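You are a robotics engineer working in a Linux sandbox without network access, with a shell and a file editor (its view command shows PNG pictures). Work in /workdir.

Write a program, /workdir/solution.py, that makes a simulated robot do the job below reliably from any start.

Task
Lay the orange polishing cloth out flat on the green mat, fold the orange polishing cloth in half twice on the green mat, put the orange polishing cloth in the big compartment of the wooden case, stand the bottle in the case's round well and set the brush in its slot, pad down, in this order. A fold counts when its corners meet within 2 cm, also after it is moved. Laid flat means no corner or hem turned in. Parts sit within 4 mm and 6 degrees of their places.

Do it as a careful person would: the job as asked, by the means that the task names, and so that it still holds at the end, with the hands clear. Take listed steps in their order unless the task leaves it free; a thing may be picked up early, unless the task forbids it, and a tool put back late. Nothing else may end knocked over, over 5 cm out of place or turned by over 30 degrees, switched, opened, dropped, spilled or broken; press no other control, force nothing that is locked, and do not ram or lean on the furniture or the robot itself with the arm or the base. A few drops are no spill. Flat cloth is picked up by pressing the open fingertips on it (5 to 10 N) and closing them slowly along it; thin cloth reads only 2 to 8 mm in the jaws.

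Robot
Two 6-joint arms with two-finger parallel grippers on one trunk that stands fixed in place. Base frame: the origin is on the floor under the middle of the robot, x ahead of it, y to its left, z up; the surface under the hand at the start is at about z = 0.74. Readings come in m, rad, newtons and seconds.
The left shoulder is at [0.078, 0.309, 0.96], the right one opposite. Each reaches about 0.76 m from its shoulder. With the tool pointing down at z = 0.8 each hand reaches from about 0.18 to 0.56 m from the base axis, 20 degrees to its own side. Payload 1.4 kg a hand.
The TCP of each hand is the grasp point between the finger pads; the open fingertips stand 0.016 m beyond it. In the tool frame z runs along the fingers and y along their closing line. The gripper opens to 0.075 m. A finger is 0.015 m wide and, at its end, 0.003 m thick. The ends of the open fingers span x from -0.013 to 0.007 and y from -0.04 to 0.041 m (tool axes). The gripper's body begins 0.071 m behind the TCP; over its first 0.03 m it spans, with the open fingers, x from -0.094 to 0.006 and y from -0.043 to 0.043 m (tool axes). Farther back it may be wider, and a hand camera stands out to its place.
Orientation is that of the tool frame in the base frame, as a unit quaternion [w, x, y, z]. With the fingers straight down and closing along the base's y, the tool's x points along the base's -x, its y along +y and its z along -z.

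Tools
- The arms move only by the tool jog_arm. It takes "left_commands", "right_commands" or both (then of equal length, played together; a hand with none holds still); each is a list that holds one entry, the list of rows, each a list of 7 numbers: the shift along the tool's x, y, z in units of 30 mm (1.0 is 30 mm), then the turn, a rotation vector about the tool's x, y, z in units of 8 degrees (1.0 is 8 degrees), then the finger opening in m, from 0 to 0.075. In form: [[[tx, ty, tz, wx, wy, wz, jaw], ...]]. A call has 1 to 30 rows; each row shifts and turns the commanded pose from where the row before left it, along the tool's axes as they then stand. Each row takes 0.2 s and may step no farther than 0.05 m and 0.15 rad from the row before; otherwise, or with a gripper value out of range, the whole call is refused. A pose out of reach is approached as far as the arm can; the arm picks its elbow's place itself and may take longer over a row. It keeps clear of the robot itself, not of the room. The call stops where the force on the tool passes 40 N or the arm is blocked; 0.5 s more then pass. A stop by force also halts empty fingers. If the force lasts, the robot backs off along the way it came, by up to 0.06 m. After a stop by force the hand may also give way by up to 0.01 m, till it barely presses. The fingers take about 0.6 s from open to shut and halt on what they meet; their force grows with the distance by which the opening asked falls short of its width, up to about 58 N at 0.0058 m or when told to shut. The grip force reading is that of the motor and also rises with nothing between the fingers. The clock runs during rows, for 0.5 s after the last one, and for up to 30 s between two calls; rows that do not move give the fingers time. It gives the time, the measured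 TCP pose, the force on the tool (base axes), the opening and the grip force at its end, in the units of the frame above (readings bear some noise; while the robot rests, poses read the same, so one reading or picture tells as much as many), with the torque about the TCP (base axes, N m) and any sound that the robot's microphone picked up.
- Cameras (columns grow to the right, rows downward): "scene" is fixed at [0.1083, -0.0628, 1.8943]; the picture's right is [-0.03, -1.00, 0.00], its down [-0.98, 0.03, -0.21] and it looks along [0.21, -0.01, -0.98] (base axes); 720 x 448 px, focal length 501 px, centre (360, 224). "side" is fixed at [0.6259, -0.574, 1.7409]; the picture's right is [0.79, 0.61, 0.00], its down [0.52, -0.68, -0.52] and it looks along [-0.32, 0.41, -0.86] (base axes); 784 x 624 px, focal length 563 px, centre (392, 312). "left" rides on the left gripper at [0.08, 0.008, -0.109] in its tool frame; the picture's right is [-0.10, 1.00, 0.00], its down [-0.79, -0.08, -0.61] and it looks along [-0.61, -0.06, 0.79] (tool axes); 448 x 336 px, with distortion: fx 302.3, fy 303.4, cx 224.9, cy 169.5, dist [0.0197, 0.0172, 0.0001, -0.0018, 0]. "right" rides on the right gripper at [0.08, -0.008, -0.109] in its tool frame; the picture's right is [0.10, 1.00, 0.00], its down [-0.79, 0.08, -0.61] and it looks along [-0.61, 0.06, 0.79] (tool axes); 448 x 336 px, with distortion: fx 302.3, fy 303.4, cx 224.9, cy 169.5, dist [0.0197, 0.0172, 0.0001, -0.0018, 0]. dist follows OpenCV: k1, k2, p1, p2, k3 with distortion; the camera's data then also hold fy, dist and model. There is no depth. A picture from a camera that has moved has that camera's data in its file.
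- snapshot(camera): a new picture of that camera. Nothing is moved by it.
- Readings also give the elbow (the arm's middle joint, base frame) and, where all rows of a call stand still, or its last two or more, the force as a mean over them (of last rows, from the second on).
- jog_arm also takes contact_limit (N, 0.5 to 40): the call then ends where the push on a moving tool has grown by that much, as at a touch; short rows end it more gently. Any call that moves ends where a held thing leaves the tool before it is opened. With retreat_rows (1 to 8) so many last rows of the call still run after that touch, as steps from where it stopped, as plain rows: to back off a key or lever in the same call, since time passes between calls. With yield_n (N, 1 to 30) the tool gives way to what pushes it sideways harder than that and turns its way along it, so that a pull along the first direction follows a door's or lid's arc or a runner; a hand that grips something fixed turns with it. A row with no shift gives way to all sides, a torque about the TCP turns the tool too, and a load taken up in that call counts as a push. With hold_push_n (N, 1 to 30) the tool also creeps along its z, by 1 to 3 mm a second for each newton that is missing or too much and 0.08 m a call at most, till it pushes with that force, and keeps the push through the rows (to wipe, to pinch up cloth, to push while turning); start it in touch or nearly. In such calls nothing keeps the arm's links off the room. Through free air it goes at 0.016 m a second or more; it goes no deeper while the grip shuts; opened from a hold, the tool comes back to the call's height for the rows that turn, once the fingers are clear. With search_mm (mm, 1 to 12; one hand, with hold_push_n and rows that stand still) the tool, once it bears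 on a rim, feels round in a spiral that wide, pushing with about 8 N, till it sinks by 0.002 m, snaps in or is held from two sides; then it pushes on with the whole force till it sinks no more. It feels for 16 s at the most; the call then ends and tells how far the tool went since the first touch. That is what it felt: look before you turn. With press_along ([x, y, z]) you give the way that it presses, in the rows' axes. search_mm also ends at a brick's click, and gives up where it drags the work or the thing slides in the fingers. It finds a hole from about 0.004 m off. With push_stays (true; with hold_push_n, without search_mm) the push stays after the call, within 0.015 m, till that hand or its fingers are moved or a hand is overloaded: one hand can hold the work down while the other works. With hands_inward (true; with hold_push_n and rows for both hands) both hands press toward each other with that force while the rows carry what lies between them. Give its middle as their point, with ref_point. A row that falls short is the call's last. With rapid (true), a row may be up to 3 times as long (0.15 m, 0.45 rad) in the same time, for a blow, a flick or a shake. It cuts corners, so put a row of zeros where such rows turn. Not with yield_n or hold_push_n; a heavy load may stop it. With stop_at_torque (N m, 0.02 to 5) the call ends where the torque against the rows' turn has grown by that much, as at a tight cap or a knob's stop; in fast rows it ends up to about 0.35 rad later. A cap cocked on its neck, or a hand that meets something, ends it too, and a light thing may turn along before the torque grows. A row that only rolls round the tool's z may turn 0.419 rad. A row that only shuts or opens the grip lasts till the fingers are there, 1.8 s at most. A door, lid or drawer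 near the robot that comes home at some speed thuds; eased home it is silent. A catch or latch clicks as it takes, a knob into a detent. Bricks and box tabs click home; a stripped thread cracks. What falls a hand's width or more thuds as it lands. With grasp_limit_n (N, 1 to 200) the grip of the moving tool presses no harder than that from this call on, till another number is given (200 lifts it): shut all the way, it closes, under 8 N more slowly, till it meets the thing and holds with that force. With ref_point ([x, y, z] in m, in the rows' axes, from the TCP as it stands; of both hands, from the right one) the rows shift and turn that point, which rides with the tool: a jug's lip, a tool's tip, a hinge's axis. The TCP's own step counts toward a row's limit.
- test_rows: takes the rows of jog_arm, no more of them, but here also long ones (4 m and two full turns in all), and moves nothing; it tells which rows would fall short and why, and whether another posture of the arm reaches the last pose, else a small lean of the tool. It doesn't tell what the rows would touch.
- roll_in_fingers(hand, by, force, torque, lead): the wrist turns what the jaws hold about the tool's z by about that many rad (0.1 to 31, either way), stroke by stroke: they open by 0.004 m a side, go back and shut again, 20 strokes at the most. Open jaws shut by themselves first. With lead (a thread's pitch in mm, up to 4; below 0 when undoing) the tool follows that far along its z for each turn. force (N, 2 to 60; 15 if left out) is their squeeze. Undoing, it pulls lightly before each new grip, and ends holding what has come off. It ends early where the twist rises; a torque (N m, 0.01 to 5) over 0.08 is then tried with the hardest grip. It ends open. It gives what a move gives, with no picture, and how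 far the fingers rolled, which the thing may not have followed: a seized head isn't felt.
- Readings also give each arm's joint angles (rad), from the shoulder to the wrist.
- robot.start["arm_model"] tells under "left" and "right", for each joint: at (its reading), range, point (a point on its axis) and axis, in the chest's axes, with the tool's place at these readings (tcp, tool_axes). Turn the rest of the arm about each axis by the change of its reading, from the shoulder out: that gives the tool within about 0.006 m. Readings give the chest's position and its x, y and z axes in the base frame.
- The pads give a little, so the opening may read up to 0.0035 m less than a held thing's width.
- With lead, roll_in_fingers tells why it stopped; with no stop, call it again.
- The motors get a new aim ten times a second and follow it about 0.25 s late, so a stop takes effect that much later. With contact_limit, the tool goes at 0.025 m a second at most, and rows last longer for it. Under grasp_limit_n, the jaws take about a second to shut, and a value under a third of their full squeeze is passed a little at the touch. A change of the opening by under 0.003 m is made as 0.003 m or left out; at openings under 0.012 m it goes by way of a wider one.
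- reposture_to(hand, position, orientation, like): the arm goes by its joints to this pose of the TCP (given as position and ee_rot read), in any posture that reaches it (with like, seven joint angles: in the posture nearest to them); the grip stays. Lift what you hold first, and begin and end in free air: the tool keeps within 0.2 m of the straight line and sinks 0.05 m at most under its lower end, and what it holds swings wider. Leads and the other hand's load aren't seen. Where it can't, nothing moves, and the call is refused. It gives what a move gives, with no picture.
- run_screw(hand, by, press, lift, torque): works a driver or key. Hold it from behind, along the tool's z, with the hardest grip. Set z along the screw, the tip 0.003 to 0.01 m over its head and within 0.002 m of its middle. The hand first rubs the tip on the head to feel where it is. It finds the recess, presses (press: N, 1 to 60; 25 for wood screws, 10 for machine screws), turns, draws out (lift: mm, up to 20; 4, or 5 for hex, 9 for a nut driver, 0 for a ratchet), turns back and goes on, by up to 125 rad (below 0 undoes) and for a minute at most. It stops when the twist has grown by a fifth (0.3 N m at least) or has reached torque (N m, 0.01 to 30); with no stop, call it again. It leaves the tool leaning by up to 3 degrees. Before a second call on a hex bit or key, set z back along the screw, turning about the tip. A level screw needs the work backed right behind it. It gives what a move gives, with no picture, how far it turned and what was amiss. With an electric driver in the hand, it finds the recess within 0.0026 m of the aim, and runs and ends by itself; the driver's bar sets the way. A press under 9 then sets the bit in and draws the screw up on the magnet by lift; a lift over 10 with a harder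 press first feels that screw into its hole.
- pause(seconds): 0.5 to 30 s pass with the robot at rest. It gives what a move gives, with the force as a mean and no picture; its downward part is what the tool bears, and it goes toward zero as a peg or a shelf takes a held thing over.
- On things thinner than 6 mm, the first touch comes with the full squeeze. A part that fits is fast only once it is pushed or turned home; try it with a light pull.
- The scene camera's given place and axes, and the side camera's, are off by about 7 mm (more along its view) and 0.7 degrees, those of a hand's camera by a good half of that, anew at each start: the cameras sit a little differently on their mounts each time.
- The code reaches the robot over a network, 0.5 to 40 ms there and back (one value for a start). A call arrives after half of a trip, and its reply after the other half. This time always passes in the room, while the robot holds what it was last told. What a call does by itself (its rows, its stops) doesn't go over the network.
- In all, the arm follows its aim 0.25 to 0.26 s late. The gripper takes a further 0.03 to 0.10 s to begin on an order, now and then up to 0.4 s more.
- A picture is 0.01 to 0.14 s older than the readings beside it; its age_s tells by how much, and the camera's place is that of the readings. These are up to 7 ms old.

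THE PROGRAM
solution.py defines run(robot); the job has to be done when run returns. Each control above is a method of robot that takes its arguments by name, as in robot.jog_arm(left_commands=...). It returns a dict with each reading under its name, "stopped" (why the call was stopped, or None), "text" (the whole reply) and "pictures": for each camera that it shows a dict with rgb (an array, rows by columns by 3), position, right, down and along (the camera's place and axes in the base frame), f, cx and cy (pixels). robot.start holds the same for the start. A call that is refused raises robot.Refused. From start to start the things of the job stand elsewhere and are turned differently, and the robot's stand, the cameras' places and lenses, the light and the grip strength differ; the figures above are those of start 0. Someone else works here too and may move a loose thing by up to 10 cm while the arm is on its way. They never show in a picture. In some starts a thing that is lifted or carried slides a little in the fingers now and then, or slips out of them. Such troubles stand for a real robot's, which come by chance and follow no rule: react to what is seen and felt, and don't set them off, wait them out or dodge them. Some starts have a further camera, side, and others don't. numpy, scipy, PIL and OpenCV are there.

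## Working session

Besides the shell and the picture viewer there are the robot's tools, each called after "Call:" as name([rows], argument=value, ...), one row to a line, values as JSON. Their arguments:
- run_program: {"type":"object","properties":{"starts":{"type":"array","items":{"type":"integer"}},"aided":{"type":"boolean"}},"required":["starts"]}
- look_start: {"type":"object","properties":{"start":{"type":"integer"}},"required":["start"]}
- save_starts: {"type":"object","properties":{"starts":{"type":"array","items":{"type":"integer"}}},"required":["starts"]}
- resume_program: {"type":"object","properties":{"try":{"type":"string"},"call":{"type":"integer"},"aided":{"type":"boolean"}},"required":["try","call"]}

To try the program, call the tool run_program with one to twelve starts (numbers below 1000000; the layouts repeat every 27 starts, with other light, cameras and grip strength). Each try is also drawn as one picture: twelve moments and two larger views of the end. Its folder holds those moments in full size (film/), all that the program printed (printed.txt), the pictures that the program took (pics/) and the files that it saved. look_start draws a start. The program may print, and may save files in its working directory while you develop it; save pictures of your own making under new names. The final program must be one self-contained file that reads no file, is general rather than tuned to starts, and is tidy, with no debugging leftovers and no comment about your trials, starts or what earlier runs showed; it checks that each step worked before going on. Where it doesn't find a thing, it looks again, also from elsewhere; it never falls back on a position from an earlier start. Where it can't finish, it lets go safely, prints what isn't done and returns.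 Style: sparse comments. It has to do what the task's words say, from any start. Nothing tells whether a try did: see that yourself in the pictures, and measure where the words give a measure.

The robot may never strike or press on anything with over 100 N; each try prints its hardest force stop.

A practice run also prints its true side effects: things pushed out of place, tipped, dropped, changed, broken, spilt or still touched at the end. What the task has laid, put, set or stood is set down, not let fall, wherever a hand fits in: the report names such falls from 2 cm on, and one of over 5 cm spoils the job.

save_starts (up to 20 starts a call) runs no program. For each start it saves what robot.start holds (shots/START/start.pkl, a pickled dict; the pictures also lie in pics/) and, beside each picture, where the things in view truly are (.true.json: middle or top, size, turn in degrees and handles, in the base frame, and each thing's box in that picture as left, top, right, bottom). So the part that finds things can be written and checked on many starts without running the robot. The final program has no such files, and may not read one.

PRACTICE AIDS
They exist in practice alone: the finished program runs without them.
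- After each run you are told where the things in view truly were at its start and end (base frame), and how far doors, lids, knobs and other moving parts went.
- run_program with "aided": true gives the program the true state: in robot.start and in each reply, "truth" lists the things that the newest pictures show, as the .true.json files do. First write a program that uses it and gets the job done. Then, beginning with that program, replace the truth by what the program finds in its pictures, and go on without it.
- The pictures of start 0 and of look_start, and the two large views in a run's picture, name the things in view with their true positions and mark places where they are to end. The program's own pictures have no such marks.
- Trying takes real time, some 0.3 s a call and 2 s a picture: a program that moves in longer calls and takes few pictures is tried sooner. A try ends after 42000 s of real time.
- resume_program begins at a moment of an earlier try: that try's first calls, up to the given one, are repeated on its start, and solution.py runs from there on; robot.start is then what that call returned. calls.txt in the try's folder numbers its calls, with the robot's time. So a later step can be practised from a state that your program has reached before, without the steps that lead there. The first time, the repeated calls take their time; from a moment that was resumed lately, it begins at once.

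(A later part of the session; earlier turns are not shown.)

View /workdir/view/t.png

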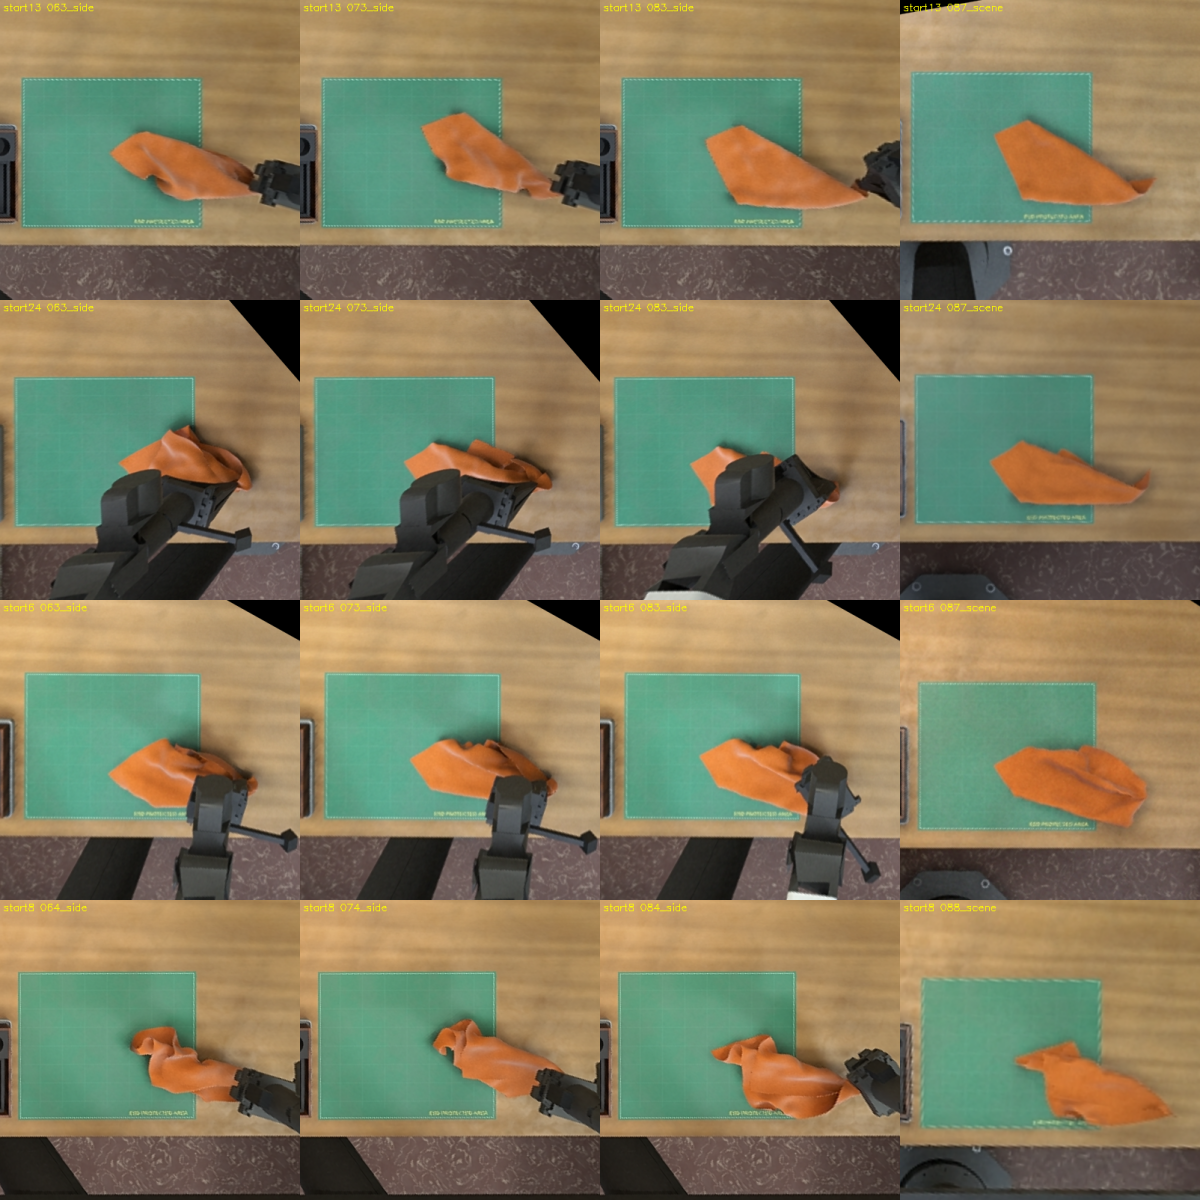

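```bash
cd /workdir && ls -la . src tools runs && cat src/a_core.py
```

```text
.:
total 64
drwxr-xr-x  9 agent agent  4096 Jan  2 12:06 .
drwxr-xr-x 22 root  root   4096 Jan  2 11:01 ..
drwxr-xr-x  2 agent agent  4096 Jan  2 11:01 pics
drwxr-xr-x 18 agent agent  4096 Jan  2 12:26 runs
drwxr-xr-x 42 agent agent  4096 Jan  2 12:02 shots
-rw-r--r--  1 agent agent 27083 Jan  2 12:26 solution.py
drwxr-xr-x  2 agent agent  4096 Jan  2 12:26 src
drwxr-xr-x  3 agent agent  4096 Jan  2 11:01 start0
drwxr-xr-x  2 agent agent  4096 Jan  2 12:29 tools
drwxr-xr-x  2 agent agent  4096 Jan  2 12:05 view

runs:
total 72
drwxr-xr-x 18 agent agent 4096 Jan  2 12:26 .
drwxr-xr-x  9 agent agent 4096 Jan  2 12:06 ..
drwxr-xr-x  4 agent agent 4096 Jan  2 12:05 003_start0
drwxr-xr-x  4 agent agent 4096 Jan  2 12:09 004_start0
drwxr-xr-x  4 agent agent 4096 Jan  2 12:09 004_start12
drwxr-xr-x  4 agent agent 4096 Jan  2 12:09 004_start5
drwxr-xr-x  4 agent agent 4096 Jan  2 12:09 004_start8
drwxr-xr-x  4 agent agent 4096 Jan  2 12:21 005_start0
drwxr-xr-x  4 agent agent 4096 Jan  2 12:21 005_start6
drwxr-xr-x  4 agent agent 4096 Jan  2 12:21 005_start8
drwxr-xr-x  4 agent agent 4096 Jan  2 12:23 006_start15
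drwxr-xr-x  4 agent agent 4096 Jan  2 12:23 006_start8
drwxr-xr-x  4 agent agent 4096 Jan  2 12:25 007_start15
drwxr-xr-x  4 agent agent 4096 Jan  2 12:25 007_start8
drwxr-xr-x  4 agent agent 4096 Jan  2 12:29 008_start13
drwxr-xr-x  4 agent agent 4096 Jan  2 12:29 008_start24
drwxr-xr-x  4 agent agent 4096 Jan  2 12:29 008_start6
drwxr-xr-x  4 agent agent 4096 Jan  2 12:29 008_start8

src:
total 60
drwxr-xr-x 2 agent agent  4096 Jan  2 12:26 .
drwxr-xr-x 9 agent agent  4096 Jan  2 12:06 ..
-rw-r--r-- 1 agent agent 22888 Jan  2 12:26 a_core.py
-rw-r--r-- 1 agent agent  1403 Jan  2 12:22 dev.py
-rw-r--r-- 1 agent agent  2406 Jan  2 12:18 exp1.py
-rw-r--r-- 1 agent agent  1265 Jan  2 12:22 exp2.py
-rw-r--r-- 1 agent agent  2792 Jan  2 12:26 exp3.py
-rw-r--r-- 1 agent agent  2632 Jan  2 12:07 exp_cal.py
-rw-r--r-- 1 agent agent  1383 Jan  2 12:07 k.py
-rw-r--r-- 1 agent agent  2031 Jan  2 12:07 kin0.py

tools:
total 64
drwxr-xr-x 2 agent agent 4096 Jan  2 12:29 .
drwxr-xr-x 9 agent agent 4096 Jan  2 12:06 ..
-rw-r--r-- 1 agent agent 4432 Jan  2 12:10 calfit.py
-rw-r--r-- 1 agent agent 1787 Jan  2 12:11 calfit2.py
-rw-r--r-- 1 agent agent 4242 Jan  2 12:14 calfit3.py
-rw-r--r-- 1 agent agent 1655 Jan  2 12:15 calfit4.py
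-rw-r--r-- 1 agent agent 1051 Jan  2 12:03 crop.py
-rw-r--r-- 1 agent agent  563 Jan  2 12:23 kp.py
-rw-r--r-- 1 agent agent  921 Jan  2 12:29 ortho.py
-rw-r--r-- 1 agent agent 1306 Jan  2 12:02 overview.py
-rw-r--r-- 1 agent agent 1403 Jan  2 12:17 poses.py
-rw-r--r-- 1 agent agent  801 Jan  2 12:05 tile.py
-rw-r--r-- 1 agent agent  554 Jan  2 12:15 tips.py
-rw-r--r-- 1 agent agent 1820 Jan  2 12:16 tips2.py
"""Spread, fold and pack the polishing cloth, then stow the bottle and the brush."""
from itertools import product

import cv2
import numpy as np
from scipy import ndimage as ndi
from scipy.optimize import least_squares, minimize
from scipy.spatial.transform import Rotation

TABLE = 0.74
MAT_HALF = np.array([0.15, 0.18])
OPEN = 0.075
TIP = 0.016
UP = np.array([0.0, 0.0, 1.0])
DOWN = np.diag([-1.0, 1.0, -1.0])


class Failed(Exception):
    pass


# ---------------------------------------------------------------- geometry

def rot(v):
    return cv2.Rodrigues(np.array(v, float))[0]


def rotvec(R):
    return Rotation.from_matrix(R).as_rotvec()


def norm(v):
    return float(np.linalg.norm(v))


def unit(v):
    v = np.asarray(v, float)
    return v / (np.linalg.norm(v, axis=-1, keepdims=True) + 1e-12)


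def heading(v):
    return float(np.arctan2(v[1], v[0]))


def way(angle):
    return np.array([np.cos(angle), np.sin(angle)])


def wrap(angle, period=2 * np.pi):
    return (angle + period / 2) % period - period / 2


def at(xy, height=0.0):
    return np.array([xy[0], xy[1], TABLE + height])


def tool(yaw, tilt=0.0, lean=0.0):
    """Fingers down, closing across `yaw`; tilt swings them towards `yaw`, lean to its left."""
    return rot([0, 0, yaw]) @ rot([lean, 0, 0]) @ rot([0, -tilt, 0]) @ DOWN


def blend(a, b, t):
    return a[0] + (b[0] - a[0]) * t, a[1] @ rot(rotvec(a[1].T @ b[1]) * t)


class View:
    """A picture with the pose of its camera."""

    def __init__(self, pic):
        self.rgb = np.asarray(pic["rgb"])
        self.pos = np.array(pic["position"], float)
        axes = np.array([pic["right"], pic["down"], pic["along"]], float).T
        self.R = Rotation.from_matrix(axes).as_matrix()
        self.K = np.array([[pic["f"], 0, pic["cx"] - 0.5],
                           [0, pic.get("fy", pic["f"]), pic["cy"] - 0.5], [0, 0, 1]], float)
        self.dist = np.array(pic.get("dist", np.zeros(5)), float)
        self.free = np.ones(self.rgb.shape[:2], bool)

    def rays(self, uv):
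        uv = np.asarray(uv, float).reshape(-1, 1, 2)
        flat = cv2.undistortPoints(uv, self.K, self.dist).reshape(-1, 2)
        return unit(np.c_[flat, np.ones(len(flat))])

    def hit(self, uv, height=0.0):
        d = self.rays(uv) @ self.R.T
        return self.pos + d * ((TABLE + height - self.pos[2]) / np.minimum(d[:, 2], -1e-3))[:, None]

    def project(self, points):
        c = (np.asarray(points, float) - self.pos) @ self.R
        z = np.maximum(c[..., 2], 1e-3)
        x, y = np.clip(c[..., 0] / z, -3, 3), np.clip(c[..., 1] / z, -3, 3)
        k1, k2, p1, p2, k3 = self.dist
        r2 = np.minimum(x * x + y * y, 1.5)
        gain = 1 + r2 * (k1 + r2 * (k2 + r2 * k3))
        u = x * gain + 2 * p1 * x * y + p2 * (r2 + 2 * x * x)
        v = y * gain + p1 * (r2 + 2 * y * y) + 2 * p2 * x * y
        uv = np.stack([u * self.K[0, 0] + self.K[0, 2], v * self.K[1, 1] + self.K[1, 2]], -1)
        uv[c[..., 2] < 1e-3] = -1e4
        return uv

    def sample(self, image, points, fill=0.0):
        """Values of `image` where these 3-D points (a 2-D array of them) appear."""
        uv = self.project(points).astype(np.float32)
        return cv2.remap(image.astype(np.float32), uv[..., 0], uv[..., 1], cv2.INTER_LINEAR,
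                         borderValue=(fill,) * 4)


class Grid:
    """A square raster on the table: rows run along x, columns along y."""

    def __init__(self, centre, half, step):
        self.step = step
        self.origin = np.array(centre[:2], float) - half
        n = int(round(2 * half / step)) + 1
        self.xy = self.origin + np.stack(np.mgrid[:n, :n], -1) * step

    def points(self, height=0.0):
        return np.dstack([self.xy, np.full(self.xy.shape[:2], TABLE + height)])

    def cell(self, xy):
        return (np.asarray(xy, float)[..., :2] - self.origin) / self.step

    def value(self, image, xy):
        c = self.cell(xy)
        flat = ndi.map_coordinates(image.astype(np.float32), c.reshape(-1, 2).T, order=1)
        return flat.reshape(c.shape[:-1])


# ---------------------------------------------------------------- arms

REST = np.array([0, 0, np.pi / 2, np.pi / 2, np.pi / 2, 0])
LOW = np.array([-2.58, -1.53, 0.50, -1.535, 0.035, -2.059])
HIGH = np.array([2.58, 2.05, 3.05, 1.535, 3.106, 2.059])
WRIST = np.array([-0.044, 0, -0.1663])
FINGERTIPS = np.array([[0.0056, -0.0396, TIP], [0.0056, 0.0396, TIP]])
SAG = np.radians([0, 0.033, 0.06, 0.22, 0.2, 0])
STIFFNESS = np.array([80, 80, 80, 10, 10, 10])
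PLAY = np.radians([0, 0, 0, 0.08, 0.14, 0])
# base shift and tilt, six joint zeros, camera shift and turn
PRIOR = np.array([0.014, 0.012, 0.003, 0.004, 0.014, 0.012, 0.008, 0.01, 0.035, 0.025, 0.06,
                  0.006, 0.004, 0.007, 0.007, 0.005, 0.005])


class Arm:
    """Kinematics of one arm, as read from the motors and as calibrated against the mat."""

    def __init__(self, side, start):
        self.side = side
        self.sign = s = 1 if side == "left" else -1
        self.base = np.array([0.06, 0.3 * s])
        self.pivots = np.array([[0.06, 0, 0.9191], [0.08, 0, 0.96], [0.08, 0, 1.224], [0.325, 0, 1.284],
                                [0.3645, 0, 1.21], [0.325, 0, 1.1747]]) + [0, 0.3 * s, 0]
        self.axes = np.array([[0, 0, -s], [0, 1, 0], [0, 1, 0], [0, 1, 0], [s, 0, 0], [0, 0, s]], float)
        self.rest_tcp = np.array([0.281, 0.3 * s, 1.0437])
        self.lens = np.array([0.0802, 0.0078, -0.1102] if s > 0 else [0.0792, -0.0067, -0.1089])
        self.lens_axes = rot(np.radians([-28.45, -31.36, 91.71] if s > 0 else [-30.55, -27.72, 81.04]))
        self.error = np.zeros(len(PRIOR))
        self.jaw = OPEN
        self.fingers = None
        self.read(start)
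        self.command = self.reading

    def read(self, reply):
        w, x, y, z = reply[self.side + "_ee_rot"]
        self.reading = (np.array(reply[self.side + "_position"], float),
                        Rotation.from_quat([x, y, z, w]).as_matrix())
        self.q = np.array(reply[self.side + "_joint angles"], float)[[0, 1, 3, 4, 5, 6]]
        self.width = reply[self.side + "_grip_width"]
        self.grip = reply[self.side + "_grasp_force"]
        self.force = np.array(reply.get(self.side + "_mean force", reply[self.side + "_wrist_force"]), float)

    def chain(self, q, R=np.eye(3), t=np.zeros(3)):
        pivots, axes = np.zeros((6, 3)), np.zeros((6, 3))
        for i, (o, a) in enumerate(zip(self.pivots, self.axes)):
            pivots[i], axes[i] = R @ o + t, R @ a
            turn = rot(a * (q[i] - REST[i]))
            R, t = R @ turn, t + R @ (o - turn @ o)
        return (R @ self.rest_tcp + t, R @ DOWN), pivots, axes

    def joints(self, pose):
        """Joint angles for a pose, and how far (rad) they stay inside their ranges."""
        p, R = pose
        w = p + R @ WRIST - [*self.base, 0.96]
        yaw = np.arctan2(w[1], w[0])
        M = rot([0, 0, -yaw]) @ R @ DOWN
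        pitch, swing = np.arctan2(M[0, 2], M[2, 2]), np.arcsin(np.clip(-M[1, 2], -1, 1))
        roll = np.arctan2(M[1, 0], M[1, 1])
        r, z = np.hypot(w[0], w[1]) - 0.02 + 0.074 * np.sin(pitch), w[2] + 0.074 * np.cos(pitch)
        upper, fore = 0.264, np.hypot(0.245, 0.06)
        c = (r * r + z * z - upper ** 2 - fore ** 2) / (2 * upper * fore)
        bend = np.arccos(np.clip(c, -1, 1))
        shoulder = np.arctan2(r, z) - np.arctan2(fore * np.sin(bend), upper + fore * np.cos(bend))
        elbow = bend - np.arctan2(0.245, 0.06)
        s = self.sign
        q = np.array([-s * yaw, shoulder, elbow, pitch - shoulder - elbow, s * swing, s * roll]) + REST
        return q, min((q - LOW).min(), (HIGH - q).min()) - 10 * max(c - 1, 0)

    def true_chain(self, q):
        (p, R), o, a = self.chain(q)
        wrist = p + R @ WRIST
        masses = np.array([1.2, 1.0, 0.45, 0.4, 0.35, 0.75])
        centres = np.array([(o[1] + o[2]) / 2, (o[2] + o[3]) / 2, o[3], (o[3] + wrist) / 2, wrist,
                            p + R @ [-0.035, 0, -0.09]])
        load = np.zeros(6)
        for i, first in ((1, 0), (2, 1), (3, 3), (4, 4)):
            arm = masses[first:] @ (centres[first:] - o[i])
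            load[i] = 9.81 * (a[i, 1] * arm[0] - a[i, 0] * arm[1])
        e = self.error
        tilt = rot([e[3], e[4], 0])
        q = q + e[5:11] + SAG * load + PLAY * np.tanh(load / 0.1)
        return self.chain(q, tilt, e[:3] + self.pivots[0] - tilt @ self.pivots[0])

    def true(self, pose):
        """Where the tool really is when the motors read `pose`."""
        q = self.joints(pose)[0]
        (p0, R0), (p1, R1) = self.chain(q)[0], self.true_chain(q)[0]
        return p1 + pose[0] - p0, R1 @ rot(rotvec(R0.T @ pose[1]))

    def nominal(self, pose):
        guess = pose
        for _ in range(3):
            p, R = self.true(guess)
            guess = guess[0] + pose[0] - p, rot(rotvec(pose[1] @ R.T @ guess[1]))
        return guess

    def margin(self, pose):
        rough = self.joints(pose)[1]
        return self.joints(self.nominal(pose))[1] if -0.3 < rough < 0.35 else rough

    @property
    def pose(self):
        return self.true(self.reading)

    @property
    def aim(self):
        return self.true(self.command)

    def pressing(self, pose, newtons):
        """The command under which the fingertips at `pose` bear straight down with this force."""
        q = self.joints(self.nominal(pose))[0]
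        (p, R), o, a = self.chain(q)
        return self.chain(q - newtons * np.cross(a, p + R @ [0, 0, TIP] - o)[:, 2] / STIFFNESS)[0]

    def bearing(self, xy):
        return heading(np.asarray(xy)[:2] - self.base)

    def camera(self, pose):
        e = self.error
        return pose[0] + pose[1] @ (self.lens + e[11:14]), pose[1] @ self.lens_axes @ rot(e[14:])

    def place(self, view):
        """Gives a hand picture the true pose of its camera."""
        if not hasattr(view, "reading"):
            R = view.R @ self.lens_axes.T
            view.reading = (view.pos - R @ self.lens, R)
        view.tool = self.true(view.reading)
        view.pos, view.R = self.camera(view.tool)
        return view

    def calibrate(self, views, mat):
        edges = [(v, v.rays(uv)) for v in views for uv in [mat_edge(v)] if len(uv) > 10]
        tips = find_fingertips(views)
        if len(edges) < 4:
            return False
        loose = np.linalg.inv(np.diag(np.repeat([0.0004, 0.0012], 3) ** 2))
        for k in range(12):
            H, g = np.diag(1 / PRIOR ** 2), -self.error / PRIOR ** 2
            misses = []
            for view, rays in edges:
                self.place(view)
                r, J = mat.misfit(view.pos, view.R, rays)
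                misses.append(np.abs(r))
                _, o, a = self.true_chain(self.joints(view.reading)[0])
                o, a = np.vstack([o[0], o[0], o]), np.vstack([np.eye(3)[:2], a])
                T = np.zeros((6, len(PRIOR)))
                T[:3, :3], T[:3, 3:11], T[3:, 3:11] = np.eye(3), np.cross(a, view.pos - o).T, a.T
                T[:3, 11:14], T[3:, 14:] = view.tool[1], view.R
                Jw = J / (1.44 * (1 + (r / max(1.0, 30 * 0.5 ** k)) ** 2))[:, None]
                keep = T.T @ loose @ np.linalg.inv(loose + J.T @ Jw)
                H += keep @ J.T @ Jw @ T
                g -= keep @ Jw.T @ r
            for tip, ray in zip(FINGERTIPS, tips):
                axes = self.lens_axes @ rot(self.error[14:])
                c = axes.T @ (tip - self.lens - self.error[11:14])
                P = np.array([[1, 0, -c[0] / c[2]], [0, 1, -c[1] / c[2]]]) / c[2] / 0.0018
                J = np.zeros((2, len(PRIOR)))
                J[:, 11:14], J[:, 14:] = -P @ axes.T, P @ np.cross(np.eye(3), c)
                r = (c[:2] / c[2] - ray[:2] / ray[2]) / 0.0018
                w = 1 / (1 + (norm(r) / max(4.0, 100 * 0.5 ** k)) ** 2)
                H += w * J.T @ J
                g -= w * J.T @ r
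            self.error = self.error + np.linalg.solve(H, g)
        for view in views:
            self.place(view)
        self.fit = np.median(np.concatenate(misses))
        return self.fit < 0.8


def find_fingertips(views):
    light = np.median([v.rgb.astype(np.float32).sum(2) for v in views], 0)
    found = []
    for left in (90, 250):
        patch = light[85:190, left:left + 110]
        dark = cv2.resize(patch, None, fx=4, fy=4) < np.percentile(patch, [3, 60]).mean()
        v, u = np.nonzero(largest(dark))
        top = v < v.min() + 6
        found.append([(u[top].mean() + 0.5) / 4 - 0.5 + left, v.min() / 4 + 84.5])
    return views[0].rays(found)


def largest(mask):
    labels, count = ndi.label(mask)
    return labels == np.argmax(np.bincount(labels[mask])) if count else mask


# ---------------------------------------------------------------- the mat

def greenness(rgb, blur=0.8):
    im = cv2.GaussianBlur(rgb.astype(np.float32), (0, 0), blur)
    light = im.sum(2) + 10
    green = (im[..., 1] - im[..., 0]) / light
    return green, light, (green > 0.03) & (im[..., 1] > im[..., 2]) & (light > 120)


def mat_edge(view):
    """Sub-pixel points where the mat meets the bare table."""
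    green, light, mask = greenness(view.rgb)
    mask = cv2.morphologyEx(mask.astype(np.uint8), cv2.MORPH_OPEN, np.ones((3, 3), np.uint8))
    steps = np.arange(-5, 5.01, 0.5)
    found = [np.zeros((0, 2))]
    for c in cv2.findContours(mask, cv2.RETR_EXTERNAL, cv2.CHAIN_APPROX_NONE)[0]:
        if cv2.contourArea(c) < 300:
            continue
        c = c[:, 0].astype(float)
        t = unit(np.roll(c, -4, 0) - np.roll(c, 4, 0))
        out = np.c_[-t[:, 1], t[:, 0]]
        P = c[:, None] + out[:, None] * steps[:, None]
        G, L = (ndi.map_coordinates(a, [P[..., 1], P[..., 0]], order=1) for a in (green, light))
        good = (G[:, 0] > 0.05) & (G[:, -1] < -0.04) & (G[:, -1] > -0.19) & (L.min(1) > 0.65 * L[:, 0])
        D = G * L
        f = (D - D[:, -1:]) / (D[:, :1] - D[:, -1:] + 1e-6)
        i, n = np.maximum(np.argmax(f < 0.5, 1), 1), np.arange(len(c))
        k = steps[i - 1] + 0.5 * (f[n, i - 1] - 0.5) / (f[n, i - 1] - f[n, i] + 1e-6)
        found.append((c + out * k[:, None])[good][::3])
    return np.vstack(found)


class Mat:
    """The mat is the common reference of all cameras and both arms."""

    def __init__(self, centre, yaw):
        self.centre, self.yaw = np.array(centre, float), yaw
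        self.R = rot([0, 0, yaw])

    def point(self, x, y):
        return self.centre + self.R[:2, :2] @ [x, y]

    def local(self, xy):
        return (np.asarray(xy)[..., :2] - self.centre) @ self.R[:2, :2]

    def misfit(self, pos, R, rays):
        """Miss of each ray from the nearest edge, in pixels, and its slope by a twist of the camera."""
        d = rays @ R.T
        P = pos + d * ((TABLE - pos[2]) / np.minimum(d[:, 2], -1e-3))[:, None]
        local = self.local(P)
        over = np.abs(local) - MAT_HALF
        axis, n = np.argmax(over, 1), np.arange(len(P))
        out, along = self.R.T[axis] * np.sign(local[n, axis])[:, None], self.R.T[1 - axis]
        m = np.cross(P - out * over[n, axis][:, None] - pos, along)
        far = np.linalg.norm(m, axis=1, keepdims=True)
        scale = 302 * np.sign((m * out).sum(1))[:, None]
        return (m * d * scale / far).sum(1), np.c_[np.cross(d, along), np.cross(d, m)] * scale / far

    def align(self, view):
        """Corrects the pose of a fixed camera."""
        rays = view.rays(mat_edge(view))
        if len(rays) < 30:
            return
        pos, R, x = view.pos, view.R, np.zeros(6)
        sigma = np.repeat([0.012, 0.012], 3)
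        for k in range(10):
            r, J = self.misfit(pos + x[:3], rot(x[3:]) @ R, rays)
            Jw = J / (0.3 * (1 + (r / max(0.4, 10 * 0.5 ** k)) ** 2))[:, None]
            x -= np.linalg.solve(J.T @ Jw + np.diag(1 / sigma ** 2), Jw.T @ r + x / sigma ** 2)
        view.pos, view.R = pos + x[:3], rot(x[3:]) @ R


def find_mat(views):
    fits = []
    for view in views:
        grid = Grid([0.5, 0.0], 0.6, 0.004)
        seen = largest(ndi.binary_opening(view.sample(greenness(view.rgb)[2], grid.points()) > 0.5))
        if seen.sum() * grid.step ** 2 < 0.5 * 4 * MAT_HALF.prod():
            continue
        centre, size, angle = cv2.minAreaRect(grid.xy[seen].astype(np.float32))
        if np.abs(np.sort(size) - 2 * MAT_HALF).max() < 0.025:
            yaw = np.radians(angle) + (np.pi / 2 if size[0] > size[1] else 0)
            fits.append([*centre, wrap(yaw, np.pi)])
    if fits:
        x, y, yaw = np.mean(fits, 0)
        return Mat([x, y], yaw)
    return None


# ---------------------------------------------------------------- motion

class Rig:
    """Both arms and all cameras, in the frame that the mat defines."""

    def __init__(self, robot):
        self.robot = robot
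        self.left, self.right = self.arms = [Arm(side, robot.start) for side in ("left", "right")]
        self.fixed = {name: None for name in ("scene", "side") if name in robot.start["pictures"]}
        self.mat = None

    def other(self, arm):
        return self.left if arm is self.right else self.right

    def send(self, plan, **options):
        """Plays lists of (nominal pose, jaw); returns whether all of it was carried out."""
        count = max(len(steps) for steps in plan.values())
        for first in range(0, count, 30):
            commands = {}
            for arm, steps in plan.items():
                rows = []
                for i in range(first, min(first + 30, count)):
                    (p, R), arm.jaw = steps[min(i, len(steps) - 1)]
                    p0, R0 = arm.command
                    shift, turn = R0.T @ (p - p0) / 0.03, np.degrees(rotvec(R0.T @ R)) / 8
                    row = np.r_[shift, turn]
                    rows.append([*np.where(np.abs(row) < 1e-6, 0, row).tolist(), float(arm.jaw)])
                    arm.command = p, R
                commands[arm.side + "_commands"] = [rows]
            self.reply = reply = self.robot.jog_arm(**commands, **options)
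            short = bool(reply["stopped"]) or "out of reach" in reply["text"]
            for arm in self.arms:
                arm.read(reply)
                if arm in plan and (short or "hold_push_n" in options):
                    arm.command = arm.reading
            if short:
                return False
        return True

    def move(self, goals, speed=0.2, jaw=None, rest=0, **options):
        """Takes each arm through its list of true poses, all in step, on straight lines."""
        goals = {arm: [poses] if isinstance(poses, tuple) else poses for arm, poses in goals.items()}
        plan = {arm: [] for arm in goals}
        last = {arm: arm.aim for arm in goals}
        for i in range(max(len(poses) for poses in goals.values())):
            ends = {arm: poses[min(i, len(poses) - 1)] for arm, poses in goals.items()}
            count = max(max(norm(ends[a][0] - last[a][0]) / (0.2 * min(speed, 0.21)),
                            norm(rotvec(last[a][1].T @ ends[a][1])) / min(0.125, speed)) for a in goals)
            count = max(1, int(np.ceil(count)))
            for arm in goals:
                width = arm.jaw if jaw is None else jaw
                plan[arm] += [(arm.nominal(blend(last[arm], ends[arm], (k + 1) / count)), width)
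                              for k in range(count)]
            last = ends
        for steps in plan.values():
            steps += steps[-1:] * rest
        return self.send(plan, **options)

    def swing(self, goals, jaw=None, rest=1):
        """Like move, but through free air by the joints, so that no pose on the way is out of reach."""
        spans = {arm: (arm.joints(arm.command)[0], arm.joints(arm.nominal(pose))[0]) for arm, pose in goals.items()}
        count = 1
        for arm, (q0, q1) in spans.items():
            poses = [arm.chain(q0 + (q1 - q0) * t)[0] for t in np.linspace(0, 1, 9)]
            for (p0, R0), (p1, R1) in zip(poses, poses[1:]):
                count = max(count, int(np.ceil(8 * max(norm(p1 - p0) / 0.045, norm(rotvec(R0.T @ R1)) / 0.14))))
        plan = {}
        for arm, (q0, q1) in spans.items():
            q1 = np.clip(q1, LOW + 0.02, HIGH - 0.02)
            plan[arm] = [(arm.chain(q0 + (q1 - q0) * min(k + 1, count) / count)[0], arm.jaw if jaw is None else jaw)
                         for k in range(count + rest)]
        return self.send(plan)

    def grip(self, arms, jaw, rows=1, **options):
        return self.send({arm: [(arm.command, arm.jaw + (jaw - arm.jaw) * (k + 1) / rows) for k in range(rows)]
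                          for arm in arms}, **options)

    def look(self, camera):
        if isinstance(camera, Arm):
            return camera.place(View(self.robot.snapshot(camera=camera.side)["pictures"][camera.side]))
        view = View(self.robot.snapshot(camera=camera)["pictures"][camera])
        if self.fixed[camera] is not None:
            view.pos, view.R = self.fixed[camera]
        return view

    def overview(self):
        return [self.look(name) for name in self.fixed]

    def home(self, arm):
        return np.array([0.27, 0.42 * arm.sign, 0.98]), tool(0.45 * arm.sign, 0.1)

    def park(self, *arms):
        self.swing({arm: self.home(arm) for arm in arms or self.arms})

    def survey_poses(self, arm, count):
        """Well spread poses from which the hand camera sees the edges of the mat."""
        options = []
        for yaw, tilt, lean, far in product(np.linspace(-1.2, 1.2, 9), np.linspace(-0.4, 0.5, 6),
                                            (-0.35, 0, 0.35), (0.33, 0.40, 0.47)):
            R = tool(arm.bearing(self.mat.centre) + yaw, tilt, lean)
            sight = R @ unit([-0.4, 0, 0.9])
            p = at(self.mat.centre) - far * sight - R @ arm.lens
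            q, margin = arm.joints((p, R))
            if margin > 0.1 and sight[2] < -0.6 and p[2] > 0.9 and p[0] > 0.24 and p[1] * arm.sign > -0.14:
                options.append((q * [2, 1.5, 1.5, 1, 1.5, 0.7], (p, R)))
        chosen = [min(options, key=lambda o: o[0][5])]
        while len(chosen) < count:
            chosen.append(max(options, key=lambda o: min(norm(o[0] - c[0]) for c in chosen)))
        return [pose for _, pose in sorted(chosen, key=lambda o: o[0][5])]

    def calibrate(self):
        self.park()
        views = self.overview()
        self.mat = find_mat(views)
        for name, view in zip(self.fixed, views):
            self.mat.align(view)
            self.fixed[name] = view.pos, view.R
        for arm in self.arms:
            views = []
            for count in (8, 13):
                for pose in self.survey_poses(arm, count):
                    self.swing({arm: pose})
                    views.append(self.look(arm))
                if arm.calibrate(views, self.mat):
                    break
            else:
                raise Failed("the %s hand's camera does not agree with the mat" % arm.side)
            self.park(arm)
```

```bash
cd /workdir && cat src/dev.py src/exp3.py && cat tools/tile.py tools/ortho.py
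```

```text
# ---- DEV
import pickle, time as _time
np.set_printoptions(precision=3, suppress=True, linewidth=170)
import builtins
def print(*a, **k):
    with open('log.txt', 'a') as f: builtins.print(*a, file=f, **k)
class Spy:
    def __init__(s, robot):
        s.r = robot; s.start = robot.start; s.Refused = robot.Refused; s.truth = {}; s.n = 0; s.t = 0
        s.note(robot.start)
    def note(s, r):
        for x in r.get('truth', []): s.truth[x['name']] = x
        s.t = r.get('time', s.t)
    def __getattr__(s, k):
        def f(**kw):
            r = getattr(s.r, k)(**kw); s.n += 1; s.note(r)
            if k == 'jog_arm':
                for l in r['text'].split('\n'):
                    if 'out of reach' in l: print('   !', s.n, l[:170])
                if r['stopped'] and 'contact_limit' not in kw: print('   ! stopped', s.n, r['stopped'])
            return r
        return f
def tru(rig, P):
    P = np.array(P, float); m = np.array(rig.robot.truth['green mat']['top'])
    P[..., :2] = (P[..., :2] - m[:2]) @ rig.mat.R[:2, :2].T + rig.mat.centre
    return P
def own(rig): return tru(rig, rig.robot.truth['orange polishing cloth']['own_corners'])
def say(rig, what):
    c = own(rig)
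    print('[%d %.0fs] %s open %.2f' % (rig.robot.n, rig.robot.t, what, rig.robot.truth['orange polishing cloth']['lies_open']),
          np.round((c - at(rig.mat.centre)) * 1000).astype(int).tolist())
def orange(rgb):
    im = cv2.GaussianBlur(rgb.astype(np.float32), (0, 0), 0.8)
    return (im[..., 0] - im[..., 1]) / (im.sum(2) + 10) > 0.2
def tipped(xy, h, R):
    low = np.array([0.0056 * np.clip(-R[2, 0] * 8, -1, 1), 0, TIP])
    return at(xy, h) - R @ low, R
def reach_tool(arm, xy, h, yaw, least=0.0):
    b = way(arm.bearing(xy))
    for tilt in np.arange(least, 1.3, 0.05):
        R = rot(tilt * np.array([b[1], -b[0], 0])) @ tool(yaw)
        if arm.margin(tipped(xy, h, R)) > 0.12: return R
    print('NOREACH', xy, h, yaw); return R
def pinch(rig, arm, xy, yaw, gap, push=6):
    for tilt in np.arange(0, 0.7, 0.05):
        R = tool(yaw, tilt * np.sign(np.cos(yaw - arm.bearing(xy))))
        if min(arm.margin(tipped(xy, h, R)) for h in (0, 0.07)) > 0.15: break
    print('tilt', tilt)
    rig.swing({arm: tipped(xy, 0.07, R)}, jaw=gap)
    rig.move({arm: tipped(xy, 0.01, R)}, speed=0.1)
    rig.look(arm)
    t = rig.robot.t
    pose = tipped(xy, 0, R)
    rig.send({arm: [(arm.pressing(pose, f), gap) for f in np.linspace(0, push, 5)]})
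    print('pushed', arm.pose[0] - pose[0], arm.force, rig.robot.t - t)
    rig.grip([arm], 0, rows=1)
    print('closed', arm.pose[0] - pose[0], arm.force, arm.width, arm.grip, rig.robot.t - t)
    rig.move({arm: tipped(xy, 0.05, R)}, speed=0.1, rest=2)
    print('lifted', arm.pose[0] - pose[0], arm.force, arm.width, arm.grip)
    rig.look(arm)
def run(robot):
    rig = Rig(Spy(robot)); rig.calibrate()
    say(rig, 'cal')
    A, L_ = rig.right, rig.left
    c = own(rig)[2]
    v = rig.look('scene'); g = Grid(c, 0.04, 0.002)
    m = (v.sample(orange(v.rgb), g.points()) > 0.5) & (np.linalg.norm(g.xy - c[:2], axis=2) < 0.03)
    b = unit(g.xy[m].mean(0) - c[:2])
    xy = c[:2] + b * 0.022
    yaw = A.bearing(xy) + wrap(heading(b) - A.bearing(xy), np.pi)
    pinch(rig, A, xy, yaw, 0.036)
    say(rig, 'pinched')
    tail, end = rig.mat.point(0.04, 0.06), rig.mat.point(-0.06, -0.27)
    yaw = heading(tail - end)
    for k in range(3):
        mid = rig.mat.point(-0.03, -0.15)
        rig.swing({A: tipped(mid, 0.33, reach_tool(A, mid, 0.33, A.bearing(mid)))})
        rig.swing({A: tipped(tail, 0.37, reach_tool(A, tail, 0.37, yaw))}, rest=6)
        rig.overview(); say(rig, 'hang')
        if k == 1:
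            tail2, end2 = tail + [0.0, 0.0], end
        path = []
        for t in np.linspace(0.1, 1, 10):
            xy, h = tail + (end - tail) * t, 0.345 * (1 - t) + 0.02 * t
            path.append(tipped(xy, h, reach_tool(A, xy, h, yaw)))
        rig.move({A: path}, speed=(0.1, 0.21, 0.21)[k], rest=3)
        rig.look(A); rig.overview(); say(rig, 'laid')
        if k == 1: yaw -= 0.7
    rig.grip([A], 0.04)
    rig.move({A: (A.aim[0] + [0, 0, 0.08], A.aim[1])}); rig.park(A)
    rig.overview(); say(rig, 'free')
import sys, cv2, numpy as np, glob, os
def tile(files,out,cols=4,W=400,H=None):
    ims=[]
    for f in files:
        im=cv2.imread(f) if isinstance(f,str) else f
        h=H or int(W*0.75)
        s=min(W/im.shape[1],h/im.shape[0])
        im=cv2.resize(im,None,fx=s,fy=s,interpolation=cv2.INTER_AREA if s<1 else cv2.INTER_CUBIC)
        c=np.zeros((h,W,3),np.uint8); c[:im.shape[0],:im.shape[1]]=im[:h,:W]
        if isinstance(f,str): cv2.putText(c,os.path.basename(f)[:-4],(4,14),0,0.45,(0,255,255),1)
        ims.append(c)
    while len(ims)%cols: ims.append(np.zeros_like(ims[0]))
    cv2.imwrite(out,np.vstack([np.hstack(ims[i:i+cols]) for i in range(0,len(ims),cols)]))
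if __name__=='__main__':
    cols=int(sys.argv[1]);W=int(sys.argv[2])
    tile(sys.argv[3:],'/workdir/view/t.png',cols,W)
import sys,json,glob,os
sys.path.insert(0,'/workdir/src');sys.path.insert(0,'/workdir/tools')
from a_core import *
from tile import tile
def loadview(f):
    d=json.load(open(f[:-4]+'.json'));d['rgb']=cv2.imread(f)[:,:,::-1]
    return View(d)
def ortho(f,c,half=0.3,step=0.0015):
    v=loadview(f);g=Grid(c,half,step)
    o=np.ascontiguousarray(v.sample(v.rgb,g.points())[::-1,::-1,::-1].astype(np.uint8))
    cv2.putText(o,f.split('/')[-3][4:]+' '+os.path.basename(f)[:-4],(4,14),0,0.45,(0,255,255),1)
    return o
def matof(d):
    s=int(d.rstrip('/').split('start')[-1])%27
    return np.array([x for x in json.load(open(f'/workdir/shots/{s}/pics/000_scene.true.json'))['things'] if x['name']=='green mat'][0]['top'])
if __name__=='__main__':
    cols=int(sys.argv[1]);W=int(sys.argv[2])
    tile([ortho(f,matof(os.path.dirname(os.path.dirname(f)))+[0,-0.08,0]) for f in sys.argv[3:]],'/workdir/view/t.png',cols,W,W)
```

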